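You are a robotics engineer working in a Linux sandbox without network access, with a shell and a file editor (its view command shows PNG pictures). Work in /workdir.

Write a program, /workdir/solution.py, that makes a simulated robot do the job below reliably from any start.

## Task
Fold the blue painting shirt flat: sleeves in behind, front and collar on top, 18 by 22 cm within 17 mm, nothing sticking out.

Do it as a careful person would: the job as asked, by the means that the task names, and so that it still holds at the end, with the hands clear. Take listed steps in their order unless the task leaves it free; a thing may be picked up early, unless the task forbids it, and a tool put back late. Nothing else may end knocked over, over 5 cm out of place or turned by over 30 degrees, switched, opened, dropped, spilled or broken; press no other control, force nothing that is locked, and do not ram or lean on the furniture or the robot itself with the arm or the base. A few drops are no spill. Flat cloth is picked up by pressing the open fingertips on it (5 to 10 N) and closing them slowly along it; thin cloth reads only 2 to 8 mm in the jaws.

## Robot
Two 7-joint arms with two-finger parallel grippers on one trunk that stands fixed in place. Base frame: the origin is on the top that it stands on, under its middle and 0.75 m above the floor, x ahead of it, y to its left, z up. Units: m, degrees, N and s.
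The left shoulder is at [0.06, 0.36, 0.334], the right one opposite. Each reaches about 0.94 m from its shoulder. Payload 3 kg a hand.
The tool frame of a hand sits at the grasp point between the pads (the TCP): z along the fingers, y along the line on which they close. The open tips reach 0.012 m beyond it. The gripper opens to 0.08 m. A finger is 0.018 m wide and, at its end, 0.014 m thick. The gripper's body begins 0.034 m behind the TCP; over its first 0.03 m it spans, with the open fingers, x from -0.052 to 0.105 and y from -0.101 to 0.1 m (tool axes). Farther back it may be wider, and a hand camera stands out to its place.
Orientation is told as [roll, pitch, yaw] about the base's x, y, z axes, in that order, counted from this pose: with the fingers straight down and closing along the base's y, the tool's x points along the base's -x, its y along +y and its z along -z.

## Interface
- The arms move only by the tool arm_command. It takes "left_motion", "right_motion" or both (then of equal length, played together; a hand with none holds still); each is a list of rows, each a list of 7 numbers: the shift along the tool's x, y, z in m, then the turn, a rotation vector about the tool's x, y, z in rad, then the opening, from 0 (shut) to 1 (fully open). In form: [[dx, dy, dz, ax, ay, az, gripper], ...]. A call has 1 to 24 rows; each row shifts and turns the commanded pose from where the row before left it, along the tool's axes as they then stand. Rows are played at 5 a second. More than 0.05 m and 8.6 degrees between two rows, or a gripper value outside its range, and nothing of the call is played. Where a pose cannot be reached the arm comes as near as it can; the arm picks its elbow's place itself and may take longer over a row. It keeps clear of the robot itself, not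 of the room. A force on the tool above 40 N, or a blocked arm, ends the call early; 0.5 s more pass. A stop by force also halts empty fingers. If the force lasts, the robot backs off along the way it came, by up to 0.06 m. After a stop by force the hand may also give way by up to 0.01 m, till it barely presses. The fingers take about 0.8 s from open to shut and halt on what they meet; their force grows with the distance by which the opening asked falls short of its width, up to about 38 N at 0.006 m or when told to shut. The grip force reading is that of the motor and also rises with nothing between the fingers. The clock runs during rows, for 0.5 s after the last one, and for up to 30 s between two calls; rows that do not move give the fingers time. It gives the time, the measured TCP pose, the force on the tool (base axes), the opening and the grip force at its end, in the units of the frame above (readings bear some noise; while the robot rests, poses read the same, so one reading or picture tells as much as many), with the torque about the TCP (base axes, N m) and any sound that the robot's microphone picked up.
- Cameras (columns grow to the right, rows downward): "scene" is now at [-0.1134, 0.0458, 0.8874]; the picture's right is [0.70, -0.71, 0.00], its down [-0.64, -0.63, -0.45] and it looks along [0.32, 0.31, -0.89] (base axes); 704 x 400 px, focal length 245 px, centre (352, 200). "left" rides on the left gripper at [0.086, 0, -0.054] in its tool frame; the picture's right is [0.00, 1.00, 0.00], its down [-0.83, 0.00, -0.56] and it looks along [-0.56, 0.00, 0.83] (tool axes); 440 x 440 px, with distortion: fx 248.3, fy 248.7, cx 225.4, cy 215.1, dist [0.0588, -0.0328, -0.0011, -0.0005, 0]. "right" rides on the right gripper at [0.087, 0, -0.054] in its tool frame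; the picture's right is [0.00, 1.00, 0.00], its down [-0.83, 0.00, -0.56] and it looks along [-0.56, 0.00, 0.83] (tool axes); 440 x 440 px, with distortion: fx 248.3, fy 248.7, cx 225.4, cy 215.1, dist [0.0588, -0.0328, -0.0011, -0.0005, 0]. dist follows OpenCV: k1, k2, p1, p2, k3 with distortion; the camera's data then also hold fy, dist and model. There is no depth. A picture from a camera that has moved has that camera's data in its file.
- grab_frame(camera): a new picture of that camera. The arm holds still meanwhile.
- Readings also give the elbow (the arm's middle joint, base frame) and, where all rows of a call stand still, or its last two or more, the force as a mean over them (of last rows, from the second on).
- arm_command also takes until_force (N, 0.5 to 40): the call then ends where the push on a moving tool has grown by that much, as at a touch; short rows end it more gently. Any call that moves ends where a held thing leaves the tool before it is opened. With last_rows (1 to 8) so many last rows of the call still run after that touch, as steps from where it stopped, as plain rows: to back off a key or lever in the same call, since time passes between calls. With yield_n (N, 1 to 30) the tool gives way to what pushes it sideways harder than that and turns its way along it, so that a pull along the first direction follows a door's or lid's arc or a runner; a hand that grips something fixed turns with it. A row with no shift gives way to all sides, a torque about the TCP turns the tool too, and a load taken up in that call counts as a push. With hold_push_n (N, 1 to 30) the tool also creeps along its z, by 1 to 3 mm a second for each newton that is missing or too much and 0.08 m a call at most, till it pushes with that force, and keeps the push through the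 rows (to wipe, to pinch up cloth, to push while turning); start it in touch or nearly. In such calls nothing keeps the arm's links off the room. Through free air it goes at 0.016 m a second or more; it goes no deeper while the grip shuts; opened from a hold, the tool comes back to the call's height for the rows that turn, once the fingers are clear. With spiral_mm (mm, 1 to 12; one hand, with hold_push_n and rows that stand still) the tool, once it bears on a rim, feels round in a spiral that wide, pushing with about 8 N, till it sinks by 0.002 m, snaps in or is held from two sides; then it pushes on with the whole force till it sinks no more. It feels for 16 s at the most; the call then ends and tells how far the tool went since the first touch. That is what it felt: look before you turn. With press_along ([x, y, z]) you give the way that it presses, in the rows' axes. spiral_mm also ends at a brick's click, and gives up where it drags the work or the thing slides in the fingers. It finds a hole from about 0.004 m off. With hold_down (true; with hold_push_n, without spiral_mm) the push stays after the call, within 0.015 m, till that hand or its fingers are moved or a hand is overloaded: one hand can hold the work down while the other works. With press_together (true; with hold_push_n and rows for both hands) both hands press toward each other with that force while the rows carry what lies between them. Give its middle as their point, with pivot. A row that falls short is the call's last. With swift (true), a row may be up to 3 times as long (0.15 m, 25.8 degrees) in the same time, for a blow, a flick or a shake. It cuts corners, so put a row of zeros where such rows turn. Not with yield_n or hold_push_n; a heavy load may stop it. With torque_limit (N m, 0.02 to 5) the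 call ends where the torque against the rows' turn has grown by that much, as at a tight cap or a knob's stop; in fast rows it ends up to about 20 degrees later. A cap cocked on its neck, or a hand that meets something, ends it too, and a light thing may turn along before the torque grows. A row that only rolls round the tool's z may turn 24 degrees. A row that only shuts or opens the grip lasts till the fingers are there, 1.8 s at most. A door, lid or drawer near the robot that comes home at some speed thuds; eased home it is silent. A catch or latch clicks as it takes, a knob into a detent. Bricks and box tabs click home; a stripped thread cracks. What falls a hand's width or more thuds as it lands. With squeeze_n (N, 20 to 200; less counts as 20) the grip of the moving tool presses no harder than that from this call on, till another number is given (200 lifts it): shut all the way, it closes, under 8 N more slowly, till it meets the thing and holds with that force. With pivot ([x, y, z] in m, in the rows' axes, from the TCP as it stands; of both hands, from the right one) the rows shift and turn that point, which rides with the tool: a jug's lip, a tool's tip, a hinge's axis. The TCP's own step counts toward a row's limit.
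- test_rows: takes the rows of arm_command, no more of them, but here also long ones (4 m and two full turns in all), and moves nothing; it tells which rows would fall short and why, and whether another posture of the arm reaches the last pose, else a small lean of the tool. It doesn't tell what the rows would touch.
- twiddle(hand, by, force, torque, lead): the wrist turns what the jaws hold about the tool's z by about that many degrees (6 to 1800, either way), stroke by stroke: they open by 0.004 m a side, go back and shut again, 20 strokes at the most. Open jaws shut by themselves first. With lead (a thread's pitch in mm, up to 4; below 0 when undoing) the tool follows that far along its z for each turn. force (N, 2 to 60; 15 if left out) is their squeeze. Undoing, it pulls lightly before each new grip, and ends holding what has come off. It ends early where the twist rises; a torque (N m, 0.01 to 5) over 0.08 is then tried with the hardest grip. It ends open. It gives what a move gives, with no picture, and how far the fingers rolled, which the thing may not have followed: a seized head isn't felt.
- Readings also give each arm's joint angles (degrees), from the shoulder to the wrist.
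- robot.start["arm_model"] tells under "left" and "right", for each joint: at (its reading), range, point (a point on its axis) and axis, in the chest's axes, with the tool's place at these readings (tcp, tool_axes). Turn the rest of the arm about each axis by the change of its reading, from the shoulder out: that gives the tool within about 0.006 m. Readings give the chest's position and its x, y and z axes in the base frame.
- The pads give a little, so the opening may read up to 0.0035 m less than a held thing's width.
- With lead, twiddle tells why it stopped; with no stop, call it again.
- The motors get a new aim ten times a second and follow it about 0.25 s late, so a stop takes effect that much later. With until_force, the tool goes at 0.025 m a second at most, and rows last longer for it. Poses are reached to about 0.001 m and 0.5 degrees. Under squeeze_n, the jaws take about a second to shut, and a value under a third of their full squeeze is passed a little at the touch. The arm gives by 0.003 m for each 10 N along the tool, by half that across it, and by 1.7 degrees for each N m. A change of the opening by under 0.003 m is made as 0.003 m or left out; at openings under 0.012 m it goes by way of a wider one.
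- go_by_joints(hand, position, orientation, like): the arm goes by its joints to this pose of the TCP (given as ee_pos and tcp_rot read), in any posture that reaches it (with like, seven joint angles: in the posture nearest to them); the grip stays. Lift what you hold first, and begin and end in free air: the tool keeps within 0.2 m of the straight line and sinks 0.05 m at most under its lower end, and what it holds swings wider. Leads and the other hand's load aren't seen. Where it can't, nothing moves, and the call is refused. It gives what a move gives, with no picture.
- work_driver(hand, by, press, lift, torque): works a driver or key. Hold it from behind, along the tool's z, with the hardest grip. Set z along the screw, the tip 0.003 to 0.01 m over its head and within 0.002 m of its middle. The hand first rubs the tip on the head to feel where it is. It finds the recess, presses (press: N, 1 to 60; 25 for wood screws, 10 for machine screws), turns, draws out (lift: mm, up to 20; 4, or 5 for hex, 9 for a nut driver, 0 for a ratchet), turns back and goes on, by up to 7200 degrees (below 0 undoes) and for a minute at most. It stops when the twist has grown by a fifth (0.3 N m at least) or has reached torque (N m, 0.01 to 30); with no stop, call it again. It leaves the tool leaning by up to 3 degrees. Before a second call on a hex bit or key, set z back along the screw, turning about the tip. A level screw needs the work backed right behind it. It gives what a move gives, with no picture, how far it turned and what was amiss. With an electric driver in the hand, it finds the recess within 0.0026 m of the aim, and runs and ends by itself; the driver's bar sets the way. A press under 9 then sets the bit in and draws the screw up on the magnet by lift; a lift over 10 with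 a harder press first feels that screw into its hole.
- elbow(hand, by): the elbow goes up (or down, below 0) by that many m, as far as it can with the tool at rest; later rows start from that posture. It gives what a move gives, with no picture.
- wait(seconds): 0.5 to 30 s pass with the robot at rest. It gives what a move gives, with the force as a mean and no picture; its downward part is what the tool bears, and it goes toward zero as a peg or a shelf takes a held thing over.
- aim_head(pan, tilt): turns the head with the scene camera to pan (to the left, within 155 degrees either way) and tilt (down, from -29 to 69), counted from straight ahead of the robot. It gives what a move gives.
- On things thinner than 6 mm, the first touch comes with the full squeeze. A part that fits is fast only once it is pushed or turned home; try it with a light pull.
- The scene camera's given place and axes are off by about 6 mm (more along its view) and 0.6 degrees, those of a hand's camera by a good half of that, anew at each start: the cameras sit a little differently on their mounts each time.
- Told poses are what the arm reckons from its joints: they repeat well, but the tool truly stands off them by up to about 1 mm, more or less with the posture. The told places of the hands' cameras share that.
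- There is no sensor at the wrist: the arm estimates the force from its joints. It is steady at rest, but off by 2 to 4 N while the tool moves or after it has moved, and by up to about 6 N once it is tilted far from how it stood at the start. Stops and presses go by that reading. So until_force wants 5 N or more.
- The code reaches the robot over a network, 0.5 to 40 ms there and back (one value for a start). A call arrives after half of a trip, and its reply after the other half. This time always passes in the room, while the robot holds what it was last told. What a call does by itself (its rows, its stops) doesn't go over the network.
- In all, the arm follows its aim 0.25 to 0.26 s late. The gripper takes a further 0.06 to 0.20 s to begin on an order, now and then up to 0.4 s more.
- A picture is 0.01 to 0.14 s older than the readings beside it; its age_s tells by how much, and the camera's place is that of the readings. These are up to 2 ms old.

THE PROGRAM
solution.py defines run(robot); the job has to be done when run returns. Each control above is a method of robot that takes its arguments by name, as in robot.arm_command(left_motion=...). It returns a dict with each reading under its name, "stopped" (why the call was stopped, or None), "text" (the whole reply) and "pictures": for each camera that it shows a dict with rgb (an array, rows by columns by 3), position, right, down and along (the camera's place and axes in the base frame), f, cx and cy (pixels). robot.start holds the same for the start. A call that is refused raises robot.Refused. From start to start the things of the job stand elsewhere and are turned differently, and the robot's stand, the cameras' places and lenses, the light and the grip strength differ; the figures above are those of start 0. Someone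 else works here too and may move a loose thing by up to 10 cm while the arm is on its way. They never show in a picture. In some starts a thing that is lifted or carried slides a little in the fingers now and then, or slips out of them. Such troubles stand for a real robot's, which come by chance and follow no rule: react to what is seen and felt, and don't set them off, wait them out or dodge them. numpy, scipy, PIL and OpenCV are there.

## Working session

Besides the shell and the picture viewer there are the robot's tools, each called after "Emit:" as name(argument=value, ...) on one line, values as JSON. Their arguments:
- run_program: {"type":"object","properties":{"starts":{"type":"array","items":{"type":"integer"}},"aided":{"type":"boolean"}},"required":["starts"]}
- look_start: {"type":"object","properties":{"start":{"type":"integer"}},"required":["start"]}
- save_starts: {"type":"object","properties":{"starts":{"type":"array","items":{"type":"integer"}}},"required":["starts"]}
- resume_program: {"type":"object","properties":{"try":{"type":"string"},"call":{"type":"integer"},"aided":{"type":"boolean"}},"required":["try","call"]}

Start 0 reads:
clock: 0.0
left_ee_pos: [0.4521, 0.3523, 0.3059]
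left_tcp_rot: [-0.1, 0.0, 0.3]
left_wrist_force: [0.0, 0.0, 0.0]
left_moment: [0.0, 0.0, 0.0]
left_grip_width: 0.0801
left_grip_force: 0.0
left_joint angles: [0.2, -25.6, 0.9, 148.8, 0.6, 56.8, 0.9]
left_elbow: [-0.0018, 0.359, 0.655]
right_ee_pos: [0.6174, -0.0704, 0.3139]
right_tcp_rot: [0.0, 0.0, 0.0]
right_wrist_force: [0.0, 0.0, 0.0]
right_moment: [0.0, 0.0, 0.0]
right_grip_width: 0.0801
right_grip_force: 0.0
right_joint angles: [21.5, 14.7, 6.5, 101.9, -1.8, 63.5, 28.6]
right_elbow: [0.2051, -0.2928, 0.6192]
chest position: [0.0, 0.0001, 0.3341]
chest axes: [[1.0, 0.0002, 0.0], [-0.0002, 1.0, 0.0], [0.0, 0.0, 1.0]]
head pan, tilt: [44.5, 63.4]
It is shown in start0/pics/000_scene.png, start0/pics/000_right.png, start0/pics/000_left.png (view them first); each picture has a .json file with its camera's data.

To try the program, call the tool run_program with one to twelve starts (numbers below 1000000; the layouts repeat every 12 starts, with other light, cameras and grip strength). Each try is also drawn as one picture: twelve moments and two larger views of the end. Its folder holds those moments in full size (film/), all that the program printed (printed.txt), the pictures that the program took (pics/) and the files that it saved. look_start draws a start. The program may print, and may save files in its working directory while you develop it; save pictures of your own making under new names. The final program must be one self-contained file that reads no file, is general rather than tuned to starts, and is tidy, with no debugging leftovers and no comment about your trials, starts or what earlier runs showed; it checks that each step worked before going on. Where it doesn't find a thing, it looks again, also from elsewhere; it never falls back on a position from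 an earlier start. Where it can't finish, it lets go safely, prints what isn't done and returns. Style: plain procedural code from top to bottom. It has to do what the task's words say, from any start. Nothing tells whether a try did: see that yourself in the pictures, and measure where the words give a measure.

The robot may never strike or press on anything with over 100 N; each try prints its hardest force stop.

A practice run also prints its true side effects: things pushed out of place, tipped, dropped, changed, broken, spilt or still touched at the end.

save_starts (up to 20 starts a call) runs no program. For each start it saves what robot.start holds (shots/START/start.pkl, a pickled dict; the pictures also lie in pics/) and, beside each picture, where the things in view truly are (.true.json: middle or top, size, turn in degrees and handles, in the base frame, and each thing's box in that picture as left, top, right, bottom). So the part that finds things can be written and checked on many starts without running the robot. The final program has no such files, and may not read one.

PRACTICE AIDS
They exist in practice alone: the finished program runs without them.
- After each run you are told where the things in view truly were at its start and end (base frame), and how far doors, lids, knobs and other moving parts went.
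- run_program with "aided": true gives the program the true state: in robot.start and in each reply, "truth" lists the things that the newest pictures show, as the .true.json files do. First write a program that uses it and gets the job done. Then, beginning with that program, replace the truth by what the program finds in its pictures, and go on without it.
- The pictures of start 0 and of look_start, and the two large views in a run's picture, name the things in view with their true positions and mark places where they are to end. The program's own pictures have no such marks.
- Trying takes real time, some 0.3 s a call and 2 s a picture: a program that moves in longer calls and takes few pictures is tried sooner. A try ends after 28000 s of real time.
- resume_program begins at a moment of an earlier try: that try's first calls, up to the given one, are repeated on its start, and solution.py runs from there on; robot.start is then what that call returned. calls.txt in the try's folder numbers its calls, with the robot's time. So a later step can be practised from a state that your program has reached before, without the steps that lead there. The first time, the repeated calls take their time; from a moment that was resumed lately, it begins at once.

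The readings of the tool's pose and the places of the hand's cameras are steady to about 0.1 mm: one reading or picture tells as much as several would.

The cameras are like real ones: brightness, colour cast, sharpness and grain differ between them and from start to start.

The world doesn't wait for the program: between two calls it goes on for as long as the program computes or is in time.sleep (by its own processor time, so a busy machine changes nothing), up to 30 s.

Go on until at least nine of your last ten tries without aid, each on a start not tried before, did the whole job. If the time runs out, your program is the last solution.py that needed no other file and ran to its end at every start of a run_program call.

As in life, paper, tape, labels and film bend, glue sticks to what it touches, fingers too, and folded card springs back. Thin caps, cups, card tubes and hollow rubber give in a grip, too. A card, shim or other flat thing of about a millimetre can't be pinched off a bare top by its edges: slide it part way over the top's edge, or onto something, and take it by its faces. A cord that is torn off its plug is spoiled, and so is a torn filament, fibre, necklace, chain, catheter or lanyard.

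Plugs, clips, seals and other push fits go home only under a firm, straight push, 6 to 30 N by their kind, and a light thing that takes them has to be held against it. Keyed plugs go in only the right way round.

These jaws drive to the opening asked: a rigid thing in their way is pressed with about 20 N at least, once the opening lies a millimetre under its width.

```bash
cd /workdir; ls -laR . | head -50; for f in start0/pics/*.json; do echo $f; cat $f; echo; done; nproc; free -g; python3 -V; pip list 2>/dev/null
```

```text
.:
total 16
drwxr-xr-x  4 agent agent 4096 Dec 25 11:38 .
drwxr-xr-x 22 root  root  4096 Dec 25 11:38 ..
drwxr-xr-x  2 agent agent 4096 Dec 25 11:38 pics
drwxr-xr-x  3 agent agent 4096 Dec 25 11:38 start0

./pics:
total 8
drwxr-xr-x 2 agent agent 4096 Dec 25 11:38 .
drwxr-xr-x 4 agent agent 4096 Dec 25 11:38 ..

./start0:
total 12
drwxr-xr-x 3 agent agent 4096 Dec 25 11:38 .
drwxr-xr-x 4 agent agent 4096 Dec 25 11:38 ..
drwxr-xr-x 2 agent agent 4096 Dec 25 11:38 pics

./start0/pics:
total 824
drwxr-xr-x 2 agent agent   4096 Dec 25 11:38 .
drwxr-xr-x 3 agent agent   4096 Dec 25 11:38 ..
-rw-r--r-- 1 agent agent    274 Jan  1  1970 000_left.json
-rw-r--r-- 1 agent agent 199977 Jan  1  1970 000_left.png
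-rw-r--r-- 1 agent agent    271 Jan  1  1970 000_right.json
-rw-r--r-- 1 agent agent 198777 Jan  1  1970 000_right.png
-rw-r--r-- 1 agent agent    199 Jan  1  1970 000_scene.json
-rw-r--r-- 1 agent agent 419436 Jan  1  1970 000_scene.png
start0/pics/000_left.json
{"position": [0.3661, 0.3509, 0.36], "right": [-0.0044, 1.0, -0.0027], "down": [0.8274, 0.0051, 0.5615], "along": [0.5616, 0.0002, -0.8274], "f": 248.3, "cx": 225.4, "cy": 215.1, "fy": 248.7, "dist": [0.0588, -0.0328, -0.0011, -0.0005, 0], "model": "radial", "age_s": 0.042}
start0/pics/000_right.json
{"position": [0.531, -0.0706, 0.3679], "right": [0.0004, 1.0, 0.0002], "down": [0.827, -0.0004, 0.5621], "along": [0.5621, -0.0, -0.827], "f": 248.3, "cx": 225.4, "cy": 215.1, "fy": 248.7, "dist": [0.0588, -0.0328, -0.0011, -0.0005, 0], "model": "radial", "age_s": 0.029}
start0/pics/000_scene.json
{"position": [-0.1134, 0.0458, 0.8874], "right": [0.7014, -0.7128, 0.0], "down": [-0.6373, -0.6272, -0.4478], "along": [0.3192, 0.3141, -0.8942], "f": 245.3, "cx": 352.0, "cy": 200.0, "age_s": 0.038}
2
               total        used        free      shared  buff/cache   available
Mem:               3           0           3           0           0           3
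Swap:              0           0           0
Python 3.13.15
```

View /workdir/start0/pics/000_scene.png

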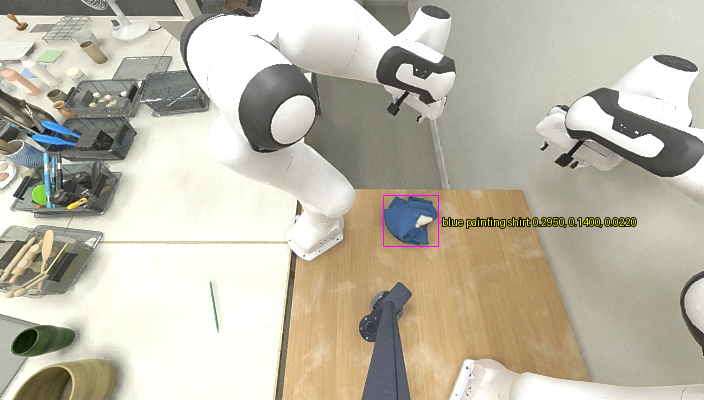

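View /workdir/start0/pics/000_right.png

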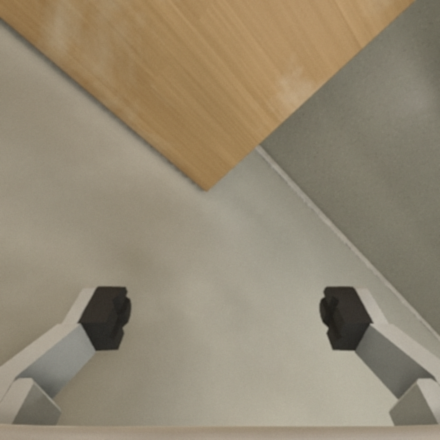

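View /workdir/start0/pics/000_left.png

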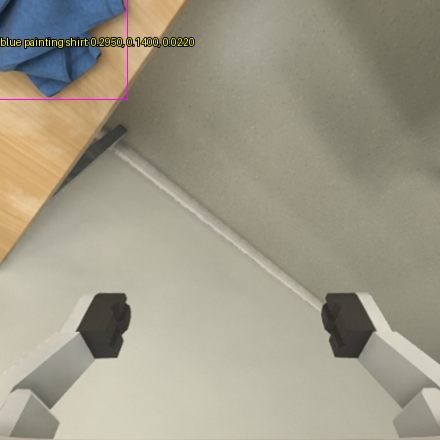

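Emit:
save_starts(starts=[0,1,2,3,4,5,6,7,8,9,10,11,12,13,14,15,16,17,18,19])

```text
shots/0: start.pkl, pics/000_scene.true.json, pics/000_right.true.json, pics/000_left.true.json
shots/1: start.pkl, pics/000_scene.true.json, pics/000_right.true.json, pics/000_left.true.json
shots/2: start.pkl, pics/000_scene.true.json, pics/000_right.true.json, pics/000_left.true.json
shots/3: start.pkl, pics/000_scene.true.json, pics/000_right.true.json, pics/000_left.true.json
shots/4: start.pkl, pics/000_scene.true.json, pics/000_right.true.json, pics/000_left.true.json
shots/5: start.pkl, pics/000_scene.true.json, pics/000_right.true.json, pics/000_left.true.json
shots/6: start.pkl, pics/000_scene.true.json, pics/000_right.true.json, pics/000_left.true.json
shots/7: start.pkl, pics/000_scene.true.json, pics/000_right.true.json, pics/000_left.true.json
shots/8: start.pkl, pics/000_scene.true.json, pics/000_right.true.json, pics/000_left.true.json
shots/9: start.pkl, pics/000_scene.true.json, pics/000_right.true.json, pics/000_left.true.json
shots/10: start.pkl, pics/000_scene.true.json, pics/000_right.true.json, pics/000_left.true.json
shots/11: start.pkl, pics/000_scene.true.json, pics/000_right.true.json, pics/000_left.true.json
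shots/12: start.pkl, pics/000_scene.true.json, pics/000_right.true.json, pics/000_left.true.json
shots/13: start.pkl, pics/000_scene.true.json, pics/000_right.true.json, pics/000_left.true.json
shots/14: start.pkl, pics/000_scene.true.json, pics/000_right.true.json, pics/000_left.true.json
shots/15: start.pkl, pics/000_scene.true.json, pics/000_right.true.json, pics/000_left.true.json
shots/16: start.pkl, pics/000_scene.true.json, pics/000_right.true.json, pics/000_left.true.json
shots/17: start.pkl, pics/000_scene.true.json, pics/000_right.true.json, pics/000_left.true.json
shots/18: start.pkl, pics/000_scene.true.json, pics/000_right.true.json, pics/000_left.true.json
shots/19: start.pkl, pics/000_scene.true.json, pics/000_right.true.json, pics/000_left.true.json
```

Emit:
look_start(start=1)

```text
clock: 0.0
left_ee_pos: [0.4067, 0.3851, 0.3611]
left_tcp_rot: [0.0, -0.1, 0.1]
left_wrist_force: [0.0, 0.0, 0.0]
left_moment: [0.0, 0.0, 0.0]
left_grip_width: 0.0801
left_grip_force: 0.1
left_joint angles: [-2.8, -37.7, -1.2, 149.6, -0.7, 68.0, -3.4]
left_elbow: [-0.0679, 0.3549, 0.6341]
right_ee_pos: [0.63, 0.0143, 0.289]
right_tcp_rot: [0.0, 0.0, 0.1]
right_wrist_force: [0.0, 0.0, 0.0]
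right_moment: [0.0, 0.0, 0.0]
right_grip_width: 0.0801
right_grip_force: 0.0
right_joint angles: [29.6, 25.7, 4.5, 89.3, -2.2, 65.1, 34.5]
right_elbow: [0.2401, -0.2501, 0.5829]
chest position: [-0.0, 0.0001, 0.334]
chest axes: [[1.0, 0.0, 0.0], [0.0, 1.0, 0.0], [0.0, 0.0, 1.0]]
head pan, tilt: [23.4, 64.7]
pictures: runs/002_start1/pics/000_scene.png, runs/002_start1/pics/000_right.png, runs/002_start1/pics/000_left.png
```

```bash
cd /workdir; for i in 0 1 2 3 4 5 6 7 8 9 10 11 12 13; do cat shots/$i/pics/000_scene.true.json; echo; done; python3 -c "
import pickle
d=pickle.load(open('shots/0/start.pkl','rb'))
for k,v in d.items():
    if k!='pictures': print(k,v)
print({k:{a:(b if a!='rgb' else b.shape) for a,b in v.items()} for k,v in d['pictures'].items()})
import cv2,scipy,numpy,PIL
print(cv2.__version__,scipy.__version__,numpy.__version__,PIL.__version__)
import numpy as np
ims=[cv2.imread(f'shots/{i}/pics/000_scene.png') for i in range(12)]
cv2.imwrite('pics/m0.png',np.vstack([np.hstack(ims[i:i+2]) for i in range(0,6,2)]))
cv2.imwrite('pics/m1.png',np.vstack([np.hstack(ims[i:i+2]) for i in range(6,12,2)]))
"; which gcc g++ cc clang; python3 -c "
import pkgutil
print([m.name for m in pkgutil.iter_modules() if 'site-packages' in str(m.module_finder)])"
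```

```text
{"time_s": 0.0, "things": [{"name": "blue painting shirt", "centre": [0.295, 0.14, 0.022], "corners": [[0.423, 0.129, 0.005], [0.336, 0.244, 0.015], [0.211, 0.186, 0.016], [0.268, 0.033, 0.011]], "top_z": 0.065, "own_corners": [[0.301, 0.196, 0.003], [0.298, 0.134, 0.002], [0.225, 0.143, 0.001], [0.416, 0.12, 0.002]], "lies_open": 0.22, "neck": [0.302, 0.083, 0.002], "box": [383, 195, 438, 246]}]}
{"time_s": 0.0, "things": [{"name": "blue painting shirt", "centre": [0.315, 0.122, 0.022], "corners": [[0.438, 0.083, 0.005], [0.378, 0.214, 0.015], [0.243, 0.184, 0.016], [0.265, 0.023, 0.011]], "top_z": 0.065, "own_corners": [[0.333, 0.174, 0.003], [0.317, 0.115, 0.002], [0.248, 0.14, 0.001], [0.429, 0.075, 0.002]], "lies_open": 0.22, "neck": [0.31, 0.064, 0.002], "box": [344, 173, 401, 224]}]}
{"time_s": 0.0, "things": [{"name": "blue painting shirt", "centre": [0.251, 0.139, 0.022], "corners": [[0.35, 0.058, 0.005], [0.344, 0.202, 0.015], [0.207, 0.224, 0.016], [0.168, 0.066, 0.011]], "top_z": 0.065, "own_corners": [[0.286, 0.182, 0.003], [0.249, 0.132, 0.002], [0.195, 0.181, 0.001], [0.339, 0.054, 0.002]], "lies_open": 0.22, "neck": [0.224, 0.088, 0.002], "box": [343, 197, 402, 255]}]}
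{"time_s": 0.0, "things": [{"name": "blue painting shirt", "centre": [0.298, 0.084, 0.022], "corners": [[0.42, 0.042, 0.005], [0.363, 0.175, 0.015], [0.228, 0.148, 0.017], [0.246, -0.014, 0.011]], "top_z": 0.065, "own_corners": [[0.317, 0.136, 0.003], [0.3, 0.077, 0.002], [0.231, 0.103, 0.001], [0.411, 0.035, 0.002]], "lies_open": 0.22, "neck": [0.292, 0.026, 0.002], "box": [281, 169, 348, 231]}]}
{"time_s": 0.0, "things": [{"name": "blue painting shirt", "centre": [0.165, 0.003, 0.022], "corners": [[0.291, -0.019, 0.005], [0.215, 0.103, 0.015], [0.085, 0.056, 0.017], [0.128, -0.102, 0.011]], "top_z": 0.065, "own_corners": [[0.175, 0.058, 0.003], [0.167, -0.004, 0.002], [0.095, 0.013, 0.001], [0.284, -0.028, 0.002]], "lies_open": 0.22, "neck": [0.166, -0.055, 0.002], "box": [340, 169, 410, 236]}]}
{"time_s": 0.0, "things": [{"name": "blue painting shirt", "centre": [0.22, 0.077, 0.022], "corners": [[0.343, 0.039, 0.005], [0.282, 0.17, 0.015], [0.147, 0.139, 0.016], [0.171, -0.022, 0.011]], "top_z": 0.065, "own_corners": [[0.237, 0.13, 0.003], [0.221, 0.07, 0.002], [0.152, 0.095, 0.001], [0.334, 0.032, 0.002]], "lies_open": 0.22, "neck": [0.215, 0.02, 0.002], "box": [299, 214, 372, 284]}]}
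{"time_s": 0.0, "things": [{"name": "blue painting shirt", "centre": [0.241, 0.11, 0.022], "corners": [[0.367, 0.082, 0.005], [0.295, 0.208, 0.015], [0.164, 0.165, 0.017], [0.201, 0.006, 0.011]], "top_z": 0.065, "own_corners": [[0.254, 0.164, 0.003], [0.243, 0.103, 0.002], [0.172, 0.122, 0.001], [0.359, 0.074, 0.002]], "lies_open": 0.22, "neck": [0.241, 0.052, 0.002], "box": [284, 162, 348, 223]}]}
{"time_s": 0.0, "things": [{"name": "blue painting shirt", "centre": [0.217, 0.022, 0.022], "corners": [[0.314, -0.063, 0.005], [0.312, 0.082, 0.015], [0.176, 0.108, 0.017], [0.132, -0.049, 0.011]], "top_z": 0.065, "own_corners": [[0.254, 0.064, 0.003], [0.216, 0.015, 0.002], [0.162, 0.066, 0.001], [0.303, -0.066, 0.002]], "lies_open": 0.22, "neck": [0.189, -0.028, 0.002], "box": [346, 203, 410, 265]}]}
{"time_s": 0.0, "things": [{"name": "blue painting shirt", "centre": [0.251, 0.102, 0.022], "corners": [[0.379, 0.112, 0.005], [0.274, 0.211, 0.015], [0.161, 0.133, 0.017], [0.242, -0.009, 0.011]], "top_z": 0.065, "own_corners": [[0.247, 0.157, 0.003], [0.255, 0.096, 0.002], [0.181, 0.093, 0.001], [0.374, 0.102, 0.002]], "lies_open": 0.22, "neck": [0.267, 0.046, 0.002], "box": [330, 170, 397, 232]}]}
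{"time_s": 0.0, "things": [{"name": "blue painting shirt", "centre": [0.31, 0.127, 0.022], "corners": [[0.436, 0.102, 0.005], [0.362, 0.226, 0.015], [0.231, 0.181, 0.017], [0.271, 0.023, 0.011]], "top_z": 0.065, "own_corners": [[0.321, 0.181, 0.003], [0.312, 0.12, 0.002], [0.24, 0.138, 0.001], [0.428, 0.094, 0.002]], "lies_open": 0.22, "neck": [0.311, 0.069, 0.002], "box": [339, 201, 393, 249]}]}
{"time_s": 0.0, "things": [{"name": "blue painting shirt", "centre": [0.246, 0.092, 0.022], "corners": [[0.357, 0.028, 0.005], [0.327, 0.169, 0.015], [0.189, 0.169, 0.017], [0.176, 0.006, 0.011]], "top_z": 0.065, "own_corners": [[0.274, 0.14, 0.003], [0.246, 0.085, 0.002], [0.184, 0.125, 0.001], [0.347, 0.022, 0.002]], "lies_open": 0.22, "neck": [0.228, 0.037, 0.002], "box": [289, 172, 353, 231]}]}
{"time_s": 0.0, "things": [{"name": "blue painting shirt", "centre": [0.302, 0.081, 0.022], "corners": [[0.428, 0.056, 0.005], [0.355, 0.18, 0.015], [0.224, 0.136, 0.017], [0.263, -0.023, 0.011]], "top_z": 0.065, "own_corners": [[0.314, 0.135, 0.003], [0.304, 0.074, 0.002], [0.233, 0.092, 0.001], [0.42, 0.047, 0.002]], "lies_open": 0.22, "neck": [0.302, 0.023, 0.002], "box": [329, 207, 384, 257]}]}
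{"time_s": 0.0, "things": [{"name": "blue painting shirt", "centre": [0.295, 0.14, 0.022], "corners": [[0.423, 0.129, 0.005], [0.336, 0.244, 0.015], [0.211, 0.186, 0.016], [0.268, 0.033, 0.011]], "top_z": 0.065, "own_corners": [[0.301, 0.196, 0.003], [0.298, 0.134, 0.002], [0.225, 0.143, 0.001], [0.416, 0.12, 0.002]], "lies_open": 0.22, "neck": [0.302, 0.083, 0.002], "box": [293, 193, 360, 254]}]}
{"time_s": 0.0, "things": [{"name": "blue painting shirt", "centre": [0.315, 0.122, 0.022], "corners": [[0.438, 0.083, 0.005], [0.378, 0.214, 0.015], [0.243, 0.184, 0.016], [0.265, 0.023, 0.011]], "top_z": 0.065, "own_corners": [[0.333, 0.175, 0.003], [0.317, 0.115, 0.002], [0.248, 0.14, 0.001], [0.429, 0.075, 0.002]], "lies_open": 0.22, "neck": [0.31, 0.064, 0.002], "box": [299, 190, 353, 240]}]}
stopped None
text clock: 0.0
left_ee_pos: [0.4521, 0.3523, 0.3059]
left_tcp_rot: [-0.1, 0.0, 0.3]
left_wrist_force: [0.0, 0.0, 0.0]
left_moment: [0.0, 0.0, 0.0]
left_grip_width: 0.0801
left_grip_force: 0.0
left_joint angles: [0.2, -25.6, 0.9, 148.8, 0.6, 56.8, 0.9]
left_elbow: [-0.0018, 0.359, 0.655]
right_ee_pos: [0.6174, -0.0704, 0.3139]
right_tcp_rot: [0.0, 0.0, 0.0]
right_wrist_force: [0.0, 0.0, 0.0]
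right_moment: [0.0, 0.0, 0.0]
right_grip_width: 0.0801
right_grip_force: 0.0
right_joint angles: [21.5, 14.7, 6.5, 101.9, -1.8, 63.5, 28.6]
right_elbow: [0.2051, -0.2928, 0.6192]
chest position: [0.0, 0.0001, 0.3341]
chest axes: [[1.0, 0.0002, 0.0], [-0.0002, 1.0, 0.0], [0.0, 0.0, 1.0]]
head pan, tilt: [44.5, 63.4]
clock 0.0
left_ee_pos [0.4521, 0.3523, 0.3059]
left_tcp_rot [-0.1, 0.0, 0.3]
left_wrist_force [0.0, 0.0, 0.0]
left_moment [0.0, 0.0, 0.0]
left_grip_width 0.0801
left_grip_force 0.0
left_joint angles [0.2, -25.6, 0.9, 148.8, 0.6, 56.8, 0.9]
left_elbow [-0.0018, 0.359, 0.655]
right_ee_pos [0.6174, -0.0704, 0.3139]
right_tcp_rot [0.0, 0.0, 0.0]
right_wrist_force [0.0, 0.0, 0.0]
right_moment [0.0, 0.0, 0.0]
right_grip_width 0.0801
right_grip_force 0.0
right_joint angles [21.5, 14.7, 6.5, 101.9, -1.8, 63.5, 28.6]
right_elbow [0.2051, -0.2928, 0.6192]
chest position [0.0, 0.0001, 0.3341]
chest axes [[1.0, 0.0002, 0.0], [-0.0002, 1.0, 0.0], [0.0, 0.0, 1.0]]
head pan, tilt [44.5, 63.4]
arm_model {'left': {'at': [0.21, -25.58, 0.86, 148.84, 0.62, 56.78, 0.93], 'range': [[-164.0, 164.0], [-99.0, 99.0], [-164.0, 164.0], [6.0, 174.0], [-164.0, 164.0], [-33.0, 179.0], [-209.0, 119.0]], 'point': [[0.06, 0.36, 0.0], [0.06, 0.36, 0.0], [-0.0765, 0.3605, 0.2851], [-0.0021, 0.359, 0.3207], [0.3643, 0.3536, 0.1791], [0.3643, 0.3536, 0.1791], [0.4522, 0.3524, 0.072]], 'axis': [[0.0, 0.0, -1.0], [0.0037, 1.0, 0.0], [0.4318, -0.0016, -0.902], [0.0172, 0.9998, 0.0064], [-0.8361, 0.0108, 0.5484], [0.0112, 0.9999, -0.0026], [0.0007, 0.0026, 1.0]], 'slides': [False, False, False, False, False, False, False], 'tcp': [0.4521, 0.3521, -0.028], 'tool_axes': [[-1.0, -0.0049, 0.0007], [-0.0049, 1.0, -0.0026], [-0.0007, -0.0026, -1.0]]}, 'right': {'at': [21.54, 14.74, 6.49, 101.91, -1.84, 63.46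, 28.62], 'range': [[-164.0, 164.0], [-99.0, 99.0], [-164.0, 164.0], [6.0, 174.0], [-164.0, 164.0], [-33.0, 179.0], [-209.0, 119.0]], 'point': [[0.06, -0.36, 0.0], [0.06, -0.36, 0.0], [0.1348, -0.3305, 0.3056], [0.2051, -0.2927, 0.2848], [0.5402, -0.1127, 0.1869], [0.5402, -0.1127, 0.1869], [0.6174, -0.0706, 0.0799]], 'axis': [[0.0, 0.0, 1.0], [-0.3672, 0.9302, 0.0], [0.2366, 0.0934, 0.9671], [-0.4664, 0.8841, 0.0287], [0.7851, 0.4288, -0.4469], [-0.4793, 0.8776, 0.0], [0.0, -0.0001, -1.0]], 'slides': [False, False, False, False, False, False, False], 'tcp': [0.6174, -0.0706, -0.0201], 'tool_axes': [[-1.0, -0.0004, 0.0], [-0.0004, 1.0, -0.0001], [0.0, -0.0001, -1.0]]}}
{'scene': {'position': array([-0.1134,  0.0458,  0.8874]), 'right': array([ 0.7014, -0.7128,  0.    ]), 'down': array([-0.6373, -0.6272, -0.4478]), 'along': array([ 0.3192,  0.3141, -0.8942]), 'f': 245.3, 'cx': 352.0, 'cy': 200.0, 'age_s': 0.038, 'rgb': (400, 704, 3)}, 'right': {'position': array([ 0.531 , -0.0706,  0.3679]), 'right': array([4.e-04, 1.e+00, 2.e-04]), 'down': array([ 8.270e-01, -4.000e-04,  5.621e-01]), 'along': array([ 0.5621, -0.    , -0.827 ]), 'f': 248.3, 'cx': 225.4, 'cy': 215.1, 'fy': 248.7, 'dist': array([ 0.0588, -0.0328, -0.0011, -0.0005,  0.    ]), 'model': 'radial', 'age_s': 0.029, 'rgb': (440, 440, 3)}, 'left': {'position': array([0.3661, 0.3509, 0.36  ]), 'right': array([-0.0044,  1.    , -0.0027]), 'down': array([0.8274, 0.0051, 0.5615]), 'along': array([ 5.616e-01,  2.000e-04, -8.274e-01]), 'f': 248.3, 'cx': 225.4, 'cy': 215.1, 'fy': 248.7, 'dist': array([ 0.0588, -0.0328, -0.0011, -0.0005,  0.    ]), 'model': 'radial', 'age_s': 0.042, 'rgb': (440, 440, 3)}}
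4.12.0 1.16.1 2.3.5 12.3.0
['OpenGL', 'PIL', 'absl', 'etils', 'fsspec', 'glfw', 'importlib_resources', 'mujoco', 'numpy', 'scipy', 'typing_extensions', 'zipp']which: no gcc in (/usr/local/sbin:/usr/local/bin:/usr/sbin:/usr/bin:/sbin:/bin)
which: no g++ in (/usr/local/sbin:/usr/local/bin:/usr/sbin:/usr/bin:/sbin:/bin)
which: no cc in (/usr/local/sbin:/usr/local/bin:/usr/sbin:/usr/bin:/sbin:/bin)
which: no clang in (/usr/local/sbin:/usr/local/bin:/usr/sbin:/usr/bin:/sbin:/bin)
```

View /workdir/pics/m0.png

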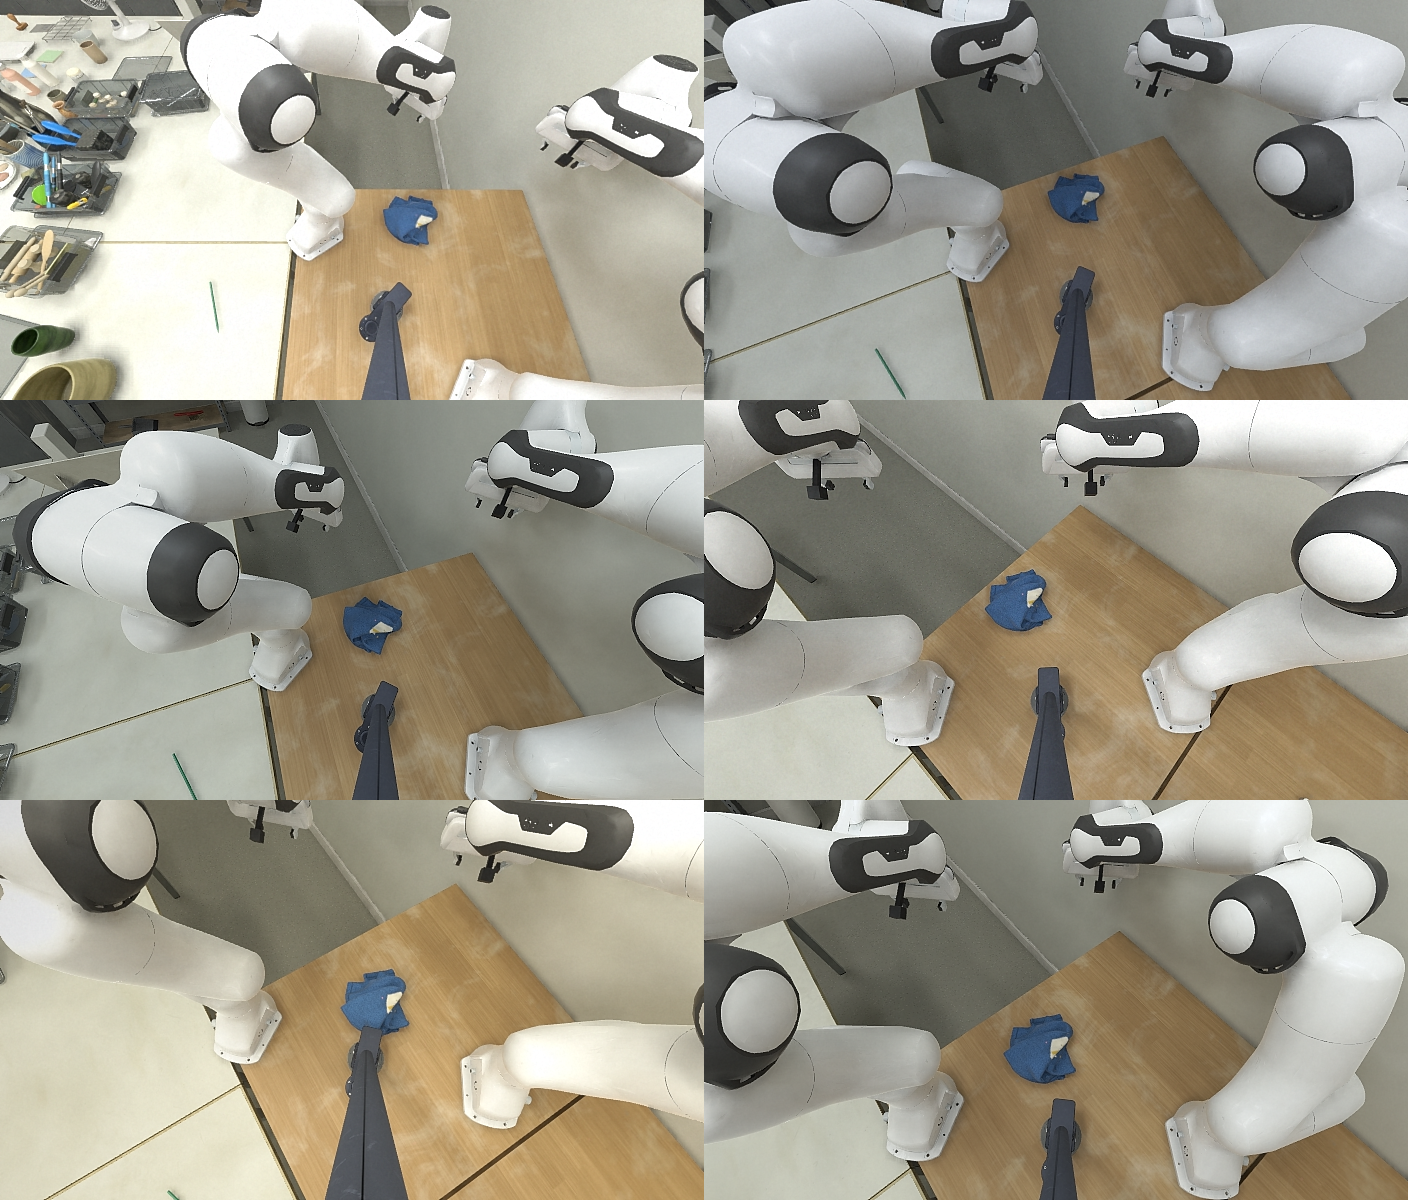

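View /workdir/pics/m1.png

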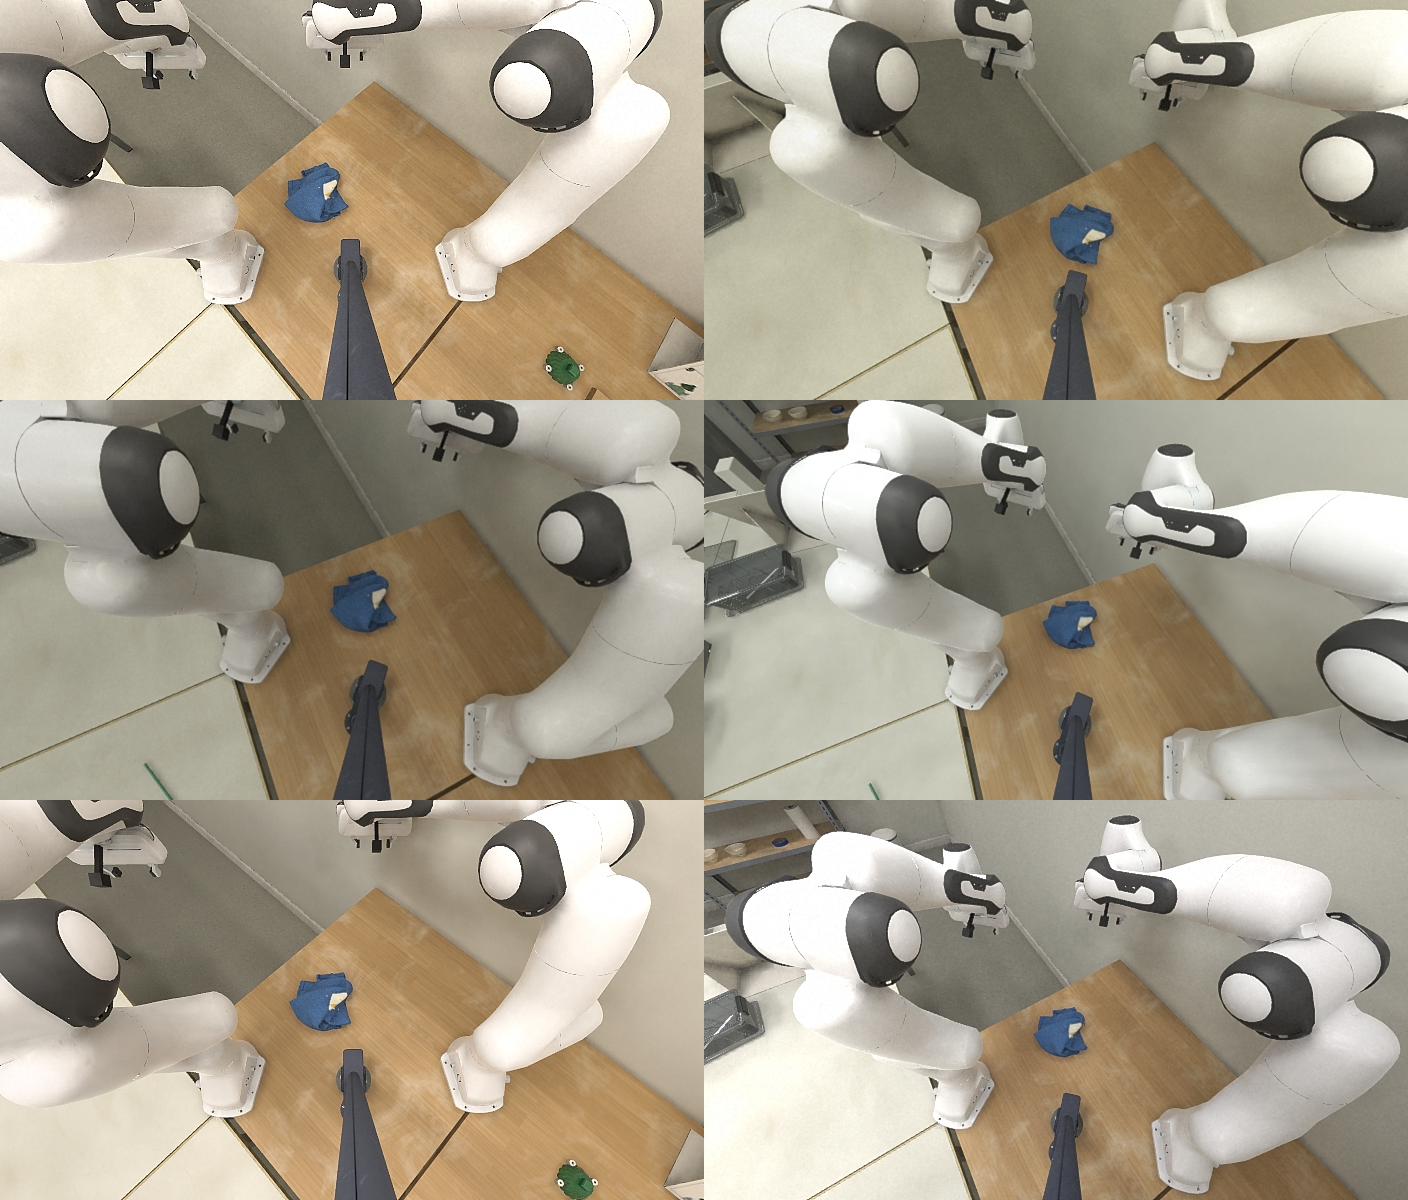

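```bash
mkdir -p /workdir/dev; cd /workdir; cat > dev/vis.py <<'EOF'
import numpy as np, cv2, json, pickle
def load(png):
    d=json.load(open(png[:-4]+'.json'))
    d={k:(np.array(v) if isinstance(v,list) else v) for k,v in d.items()}
    d['rgb']=cv2.imread(png)[:,:,::-1].copy()
    return d
def project(pic,P):
    P=np.asarray(P,float); d=P-pic['position']
    z=d@pic['along']; zz=np.maximum(z,1e-3); x=d@pic['right']/zz; y=d@pic['down']/zz
    if 'dist' in pic:
        k1,k2,p1,p2,k3=pic['dist']; r2=np.minimum(x*x+y*y,2.2); s=1+k1*r2+k2*r2*r2+k3*r2**3
        x,y=x*s+2*p1*x*y+p2*(r2+2*x*x), y*s+p1*(r2+2*y*y)+2*p2*x*y
    uv=np.stack([pic['cx']+pic['f']*x,pic['cy']+pic.get('fy',pic['f'])*y],-1)
    uv[z<1e-3]=-1e4
    return uv
def top(pic,x0=-0.2,x1=0.8,y0=-0.5,y1=0.5,res=0.002,z=0.0,grid=True):
    xs=np.arange(x1,x0,-res); ys=np.arange(y1,y0,-res)
    X,Y=np.meshgrid(xs,ys,indexing='ij')
    uv=project(pic,np.stack([X,Y,np.full_like(X,z)],-1)).astype(np.float32)
    im=cv2.remap(pic['rgb'],uv[...,0],uv[...,1],cv2.INTER_CUBIC)[:,:,::-1].copy()
    if grid:
        for x in np.arange(np.ceil(x0*10),x1*10)/10:
            for y in np.arange(np.ceil(y0*10),y1*10)/10:
                cv2.drawMarker(im,(int(round((y1-y)/res)),int(round((x1-x)/res))),(0,0,255),cv2.MARKER_CROSS,10 if abs(x)+abs(y)<1e-6 else 4,1)
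    return im
def sheet(ims,cols,path=None):
    h=max(i.shape[0] for i in ims); w=max(i.shape[1] for i in ims)
    rows=(len(ims)+cols-1)//cols
    out=np.zeros((rows*h,cols*w,3),np.uint8)
    for k,i in enumerate(ims): out[k//cols*h:k//cols*h+i.shape[0],k%cols*w:k%cols*w+i.shape[1]]=i
    if path: cv2.imwrite(path,out)
    return out
EOF
python3 -c "
import sys; sys.path.insert(0,'dev')
from vis import *
ims=[top(pickle.load(open(f'shots/{i}/start.pkl','rb'))['pictures']['scene'],res=0.0025) for i in range(12)]
sheet(ims,4,'pics/m0.png')
import mujoco; print(mujoco.__version__)
for i in range(20):
    d=pickle.load(open(f'shots/{i}/start.pkl','rb')); print(i,d['left_ee_pos'],d['right_ee_pos'],d['head pan, tilt'],d['pictures']['scene']['f'],d['pictures']['scene']['position'],d['pictures']['left']['f'],d['pictures']['left']['dist'])
"
```

```text
3.10.0
0 [0.4521, 0.3523, 0.3059] [0.6174, -0.0704, 0.3139] [44.5, 63.4] 245.3 [-0.1134  0.0458  0.8874] 248.3 [ 0.0588 -0.0328 -0.0011 -0.0005  0.    ]
1 [0.4067, 0.3851, 0.3611] [0.63, 0.0143, 0.289] [23.4, 64.7] 262.5 [-0.1017  0.0252  0.886 ] 248.3 [ 0.0588 -0.0328 -0.0011 -0.0005  0.    ]
2 [0.3873, 0.4158, 0.2598] [0.5954, -0.0688, 0.3415] [26.3, 62.0] 264.0 [-0.0999  0.0297  0.8891] 248.3 [ 0.0588 -0.0328 -0.0011 -0.0005  0.    ]
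3 [0.4843, 0.4661, 0.3304] [0.4737, -0.1032, 0.3323] [-2.5, 64.8] 303.0 [-0.0966 -0.0027  0.8859] 248.3 [ 0.0588 -0.0328 -0.0011 -0.0005  0.    ]
4 [0.4889, 0.3586, 0.2623] [0.4613, -0.1486, 0.3071] [13.8, 71.7] 300.2 [-0.1077  0.0128  0.8788] 248.3 [ 0.0588 -0.0328 -0.0011 -0.0005  0.    ]
5 [0.4513, 0.3886, 0.3145] [0.6467, -0.0332, 0.2525] [6.0, 61.1] 320.3 [-0.0921  0.0072  0.8902] 248.3 [ 0.0588 -0.0328 -0.0011 -0.0005  0.    ]
6 [0.4841, 0.4647, 0.2914] [0.5486, 0.0099, 0.2926] [-0.3, 69.1] 281.0 [-1.024e-01 -4.000e-04  8.814e-01] 248.3 [ 0.0588 -0.0328 -0.0011 -0.0005  0.    ]
7 [0.5536, 0.3615, 0.2942] [0.5774, -0.1081, 0.2837] [15.5, 64.3] 281.1 [-0.0982  0.0172  0.8865] 248.3 [ 0.0588 -0.0328 -0.0011 -0.0005  0.    ]
8 [0.4544, 0.4947, 0.3516] [0.6505, 0.03, 0.2797] [20.7, 66.8] 300.7 [-0.1031  0.0214  0.8838] 248.3 [ 0.0588 -0.0328 -0.0011 -0.0005  0.    ]
9 [0.5124, 0.4155, 0.3037] [0.4856, 0.0029, 0.3191] [22.5, 59.5] 257.1 [-0.0951  0.0268  0.8921] 248.3 [ 0.0588 -0.0328 -0.0011 -0.0005  0.    ]
10 [0.4533, 0.5142, 0.362] [0.6495, -0.0688, 0.2698] [-1.0, 67.9] 287.4 [-0.1007 -0.001   0.8826] 248.3 [ 0.0588 -0.0328 -0.0011 -0.0005  0.    ]
11 [0.5233, 0.4209, 0.2662] [0.5809, 0.008, 0.3464] [12.7, 58.9] 251.8 [-0.0908  0.0157  0.8928] 248.3 [ 0.0588 -0.0328 -0.0011 -0.0005  0.    ]
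12 [0.465, 0.4847, 0.289] [0.5891, 0.0068, 0.321] [6.7, 61.4] 300.7 [-0.0926  0.0079  0.8899] 248.3 [ 0.0588 -0.0328 -0.0011 -0.0005  0.    ]
13 [0.4274, 0.455, 0.3622] [0.6673, -0.0194, 0.286] [3.2, 60.7] 249.9 [-0.0913  0.0038  0.8907] 248.3 [ 0.0588 -0.0328 -0.0011 -0.0005  0.    ]
14 [0.4169, 0.4433, 0.362] [0.6606, -0.0165, 0.3215] [20.3, 66.3] 305.8 [-0.1024  0.0213  0.8842] 248.3 [ 0.0588 -0.0328 -0.0011 -0.0005  0.    ]
15 [0.4449, 0.3243, 0.3383] [0.4831, -0.0464, 0.3425] [1.6, 65.1] 300.2 [-0.0969  0.0017  0.8856] 248.3 [ 0.0588 -0.0328 -0.0011 -0.0005  0.    ]
16 [0.5483, 0.3569, 0.3145] [0.5499, -0.1684, 0.3201] [7.0, 69.3] 264.0 [-0.1032  0.0071  0.8812] 248.3 [ 0.0588 -0.0328 -0.0011 -0.0005  0.    ]
17 [0.4925, 0.4567, 0.2916] [0.4805, -0.0653, 0.3038] [0.7, 69.0] 295.0 [-1.023e-01  7.000e-04  8.814e-01] 248.3 [ 0.0588 -0.0328 -0.0011 -0.0005  0.    ]
18 [0.48, 0.4172, 0.2703] [0.6225, -0.0556, 0.2679] [7.9, 63.0] 254.6 [-0.0948  0.0091  0.8879] 248.3 [ 0.0588 -0.0328 -0.0011 -0.0005  0.    ]
19 [0.5815, 0.3239, 0.3335] [0.4665, -0.1316, 0.2533] [9.8, 69.3] 256.7 [-0.1037  0.0097  0.8811] 248.3 [ 0.0588 -0.0328 -0.0011 -0.0005  0.    ]
```

View /workdir/pics/m0.png

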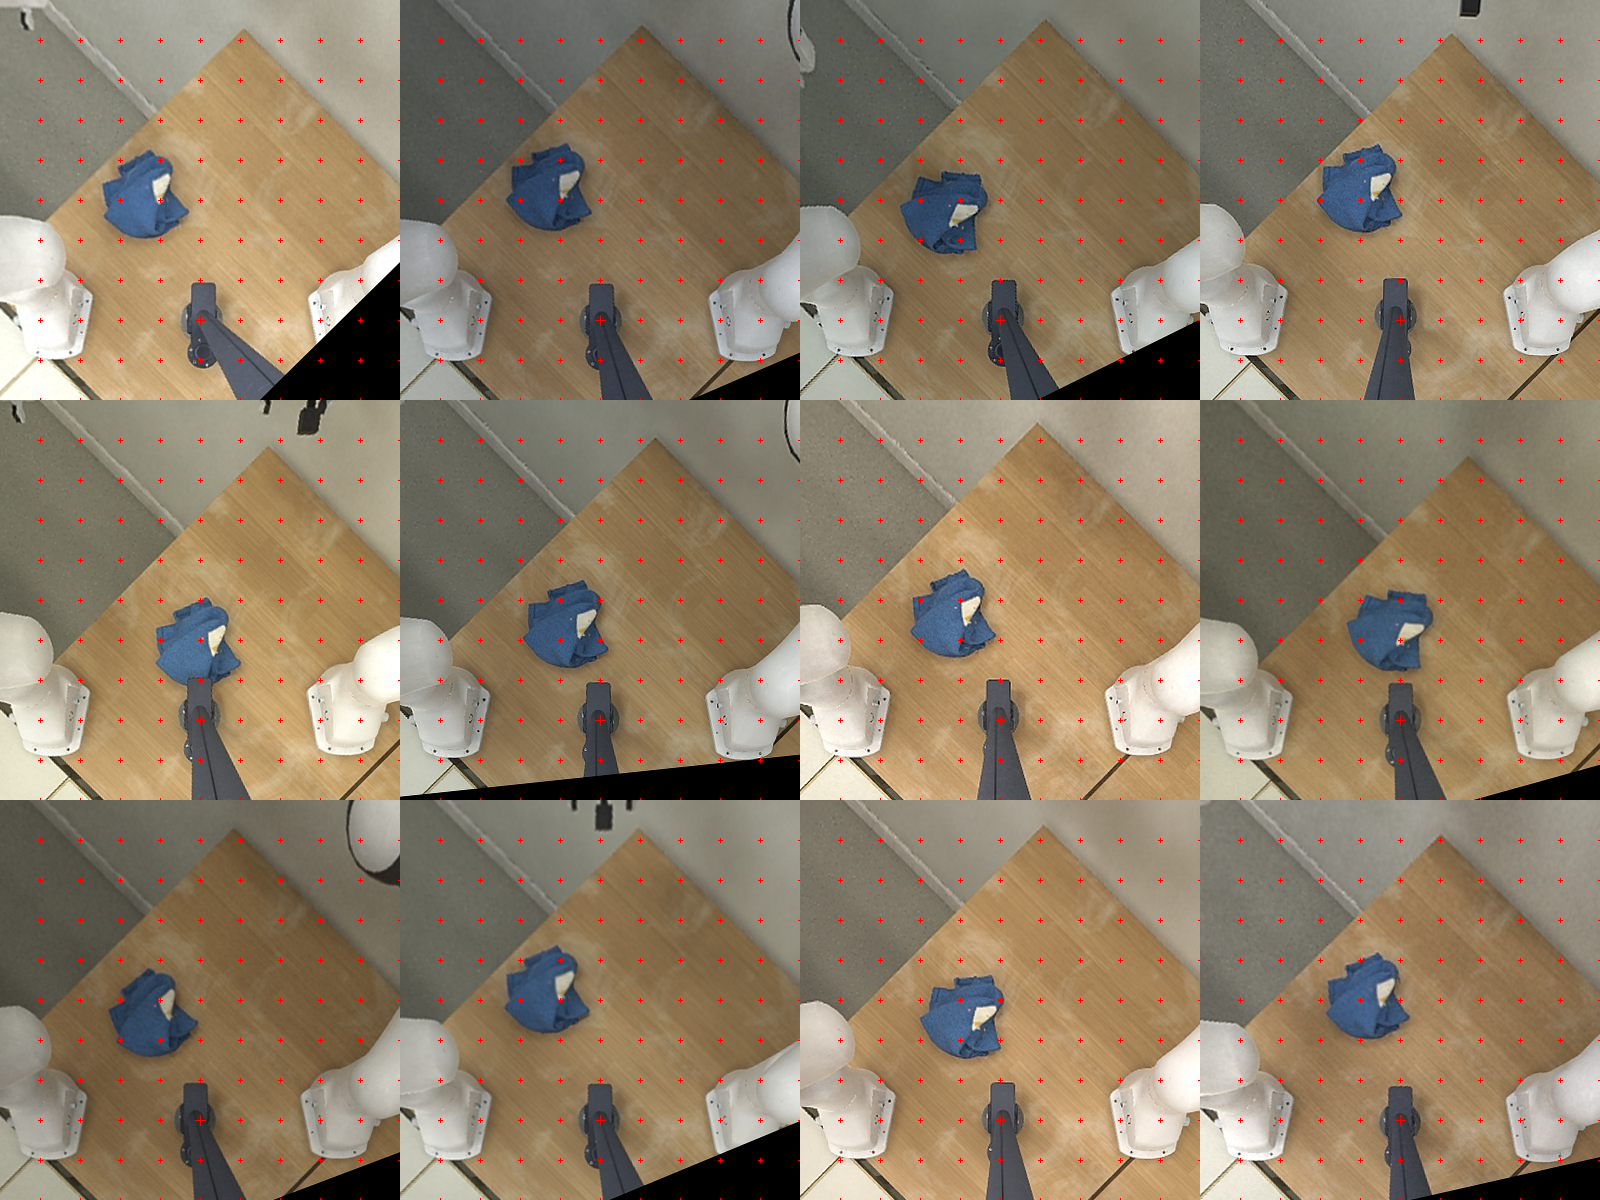

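```bash
cd /workdir; cat > dev/lib0.py <<'EOF'
import time, pickle
import numpy as np, cv2
from scipy.spatial.transform import Rotation as Rot

DOWN = np.diag([-1.0, 1.0, -1.0])
S = {}

def rot(roll=0, pitch=0, yaw=0):
    return Rot.from_euler('xyz', [roll, pitch, yaw], degrees=True).as_matrix() @ DOWN

def note(r):
    S['last'] = r
    return r

def pos(h): return np.array(S['last'][h + '_ee_pos'])
def ori(h): return rot(*S['last'][h + '_tcp_rot'])
def width(h): return S['last'][h + '_grip_width']
def force(h): return np.array(S['last'][h + '_wrist_force'])

def begin(robot):
    S['robot'] = robot
    note(robot.start)
    S['grip'] = {h: (1.0 if width(h) > 0.075 else 0.0 if width(h) < 0.015 else width(h) / 0.08) for h in ('left', 'right')}
    S['t0'] = time.time()

def show(tag=''):
    r = S['last']
    print(tag, 't=%.1f real=%.0f' % (r['clock'], time.time() - S['t0']), 'stopped', r['stopped'])
    for h in ('left', 'right'):
        print('   ', h, r[h + '_ee_pos'], r[h + '_tcp_rot'], 'F', r[h + '_wrist_force'], 'w', r[h + '_grip_width'], r[h + '_grip_force'], 'q', r[h + '_joint angles'], 'el', r[h + '_elbow'])

def rows_for(p, R, poses):
    rows = []
    for q, Q, g in poses:
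        rows.append([*(R.T @ (q - p)), *Rot.from_matrix(R.T @ Q).as_rotvec(), float(g)])
        p, R = q, Q
    return [[float(v) for v in r] for r in rows]

def path(goals, step=0.04, turn=8.0, hold=0):
    """goals: hand -> list of (pos, R or None, grip or None); legs are played together."""
    n = max(len(v) for v in goals.values())
    cur = {h: (pos(h), ori(h), S['grip'][h]) for h in goals}
    out = {h: [] for h in goals}
    for i in range(n):
        nxt = {}
        k = 1
        for h, v in goals.items():
            w = v[min(i, len(v) - 1)]
            w = tuple(w) + (None,) * (3 - len(w))
            nxt[h] = (cur[h][0] if w[0] is None else np.array(w[0], float), cur[h][1] if w[1] is None else w[1], cur[h][2] if w[2] is None else w[2])
            k = max(k, int(np.ceil(np.linalg.norm(nxt[h][0] - cur[h][0]) / step - 1e-6)), int(np.ceil(np.degrees(Rot.from_matrix(cur[h][1].T @ nxt[h][1]).magnitude()) / turn - 1e-6)))
        for h in goals:
            rv = Rot.from_matrix(cur[h][1].T @ nxt[h][1]).as_rotvec()
            for j in range(1, k + 1):
                out[h].append((cur[h][0] + (nxt[h][0] - cur[h][0]) * j / k, cur[h][1] @ Rot.from_rotvec(rv * j / k).as_matrix(), cur[h][2] + (nxt[h][2] - cur[h][2]) * j / k))
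        cur = nxt
    for h in goals:
        out[h] += [out[h][-1]] * hold
    return out

def play(poses, **kw):
    rows = {h: rows_for(pos(h), ori(h), v) for h, v in poses.items()}
    n = len(next(iter(rows.values())))
    for i in range(0, n, 24):
        r = note(S['robot'].arm_command(**{h + '_motion': v[i:i + 24] for h, v in rows.items()}, **kw))
        for h, v in rows.items():
            S['grip'][h] = v[i:i + 24][-1][6]
        if r['stopped']:
            break
    return r

def move(step=0.04, turn=8.0, hold=0, left=None, right=None, **kw):
    goals = {h: (v if isinstance(v, list) else [v]) for h, v in (('left', left), ('right', right)) if v is not None}
    return play(path(goals, step, turn, hold), **kw)

def snap(cam):
    return S['robot'].grab_frame(camera=cam)['pictures'][cam]

EOF
cat > dev/e1.py <<'EOF'
def run(robot):
    begin(robot)
    show('start')
    r = move(right=([0.42, -0.25, 0.35], rot(0, 0, 0)))
    print(r['text']); print(r.keys(), r['pictures'].keys())
    show()
    r = note(robot.aim_head(pan=0, tilt=62)); print(r['text'], r['pictures'].keys())
    c = np.array([0.295, 0.14, 0.02])
    for pitch, yaw, d in [(34, 0, 0.25), (0, 0, 0.22), (0, -60, 0.22), (0, -110, 0.22), (0, 50, 0.22), (60, -20, 0.22)]:
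        R = rot(0, pitch, yaw)
        along = R @ np.array([-0.56, 0, 0.83])
        p = c - along * d - R @ np.array([0.086, 0, -0.054])
        r = move(left=(p, R))
        show(str((pitch, yaw, p)))
        snap('left')
    snap('scene')
    show()
EOF
cat dev/lib0.py dev/e1.py > solution.py
```

```text
(no output)
```

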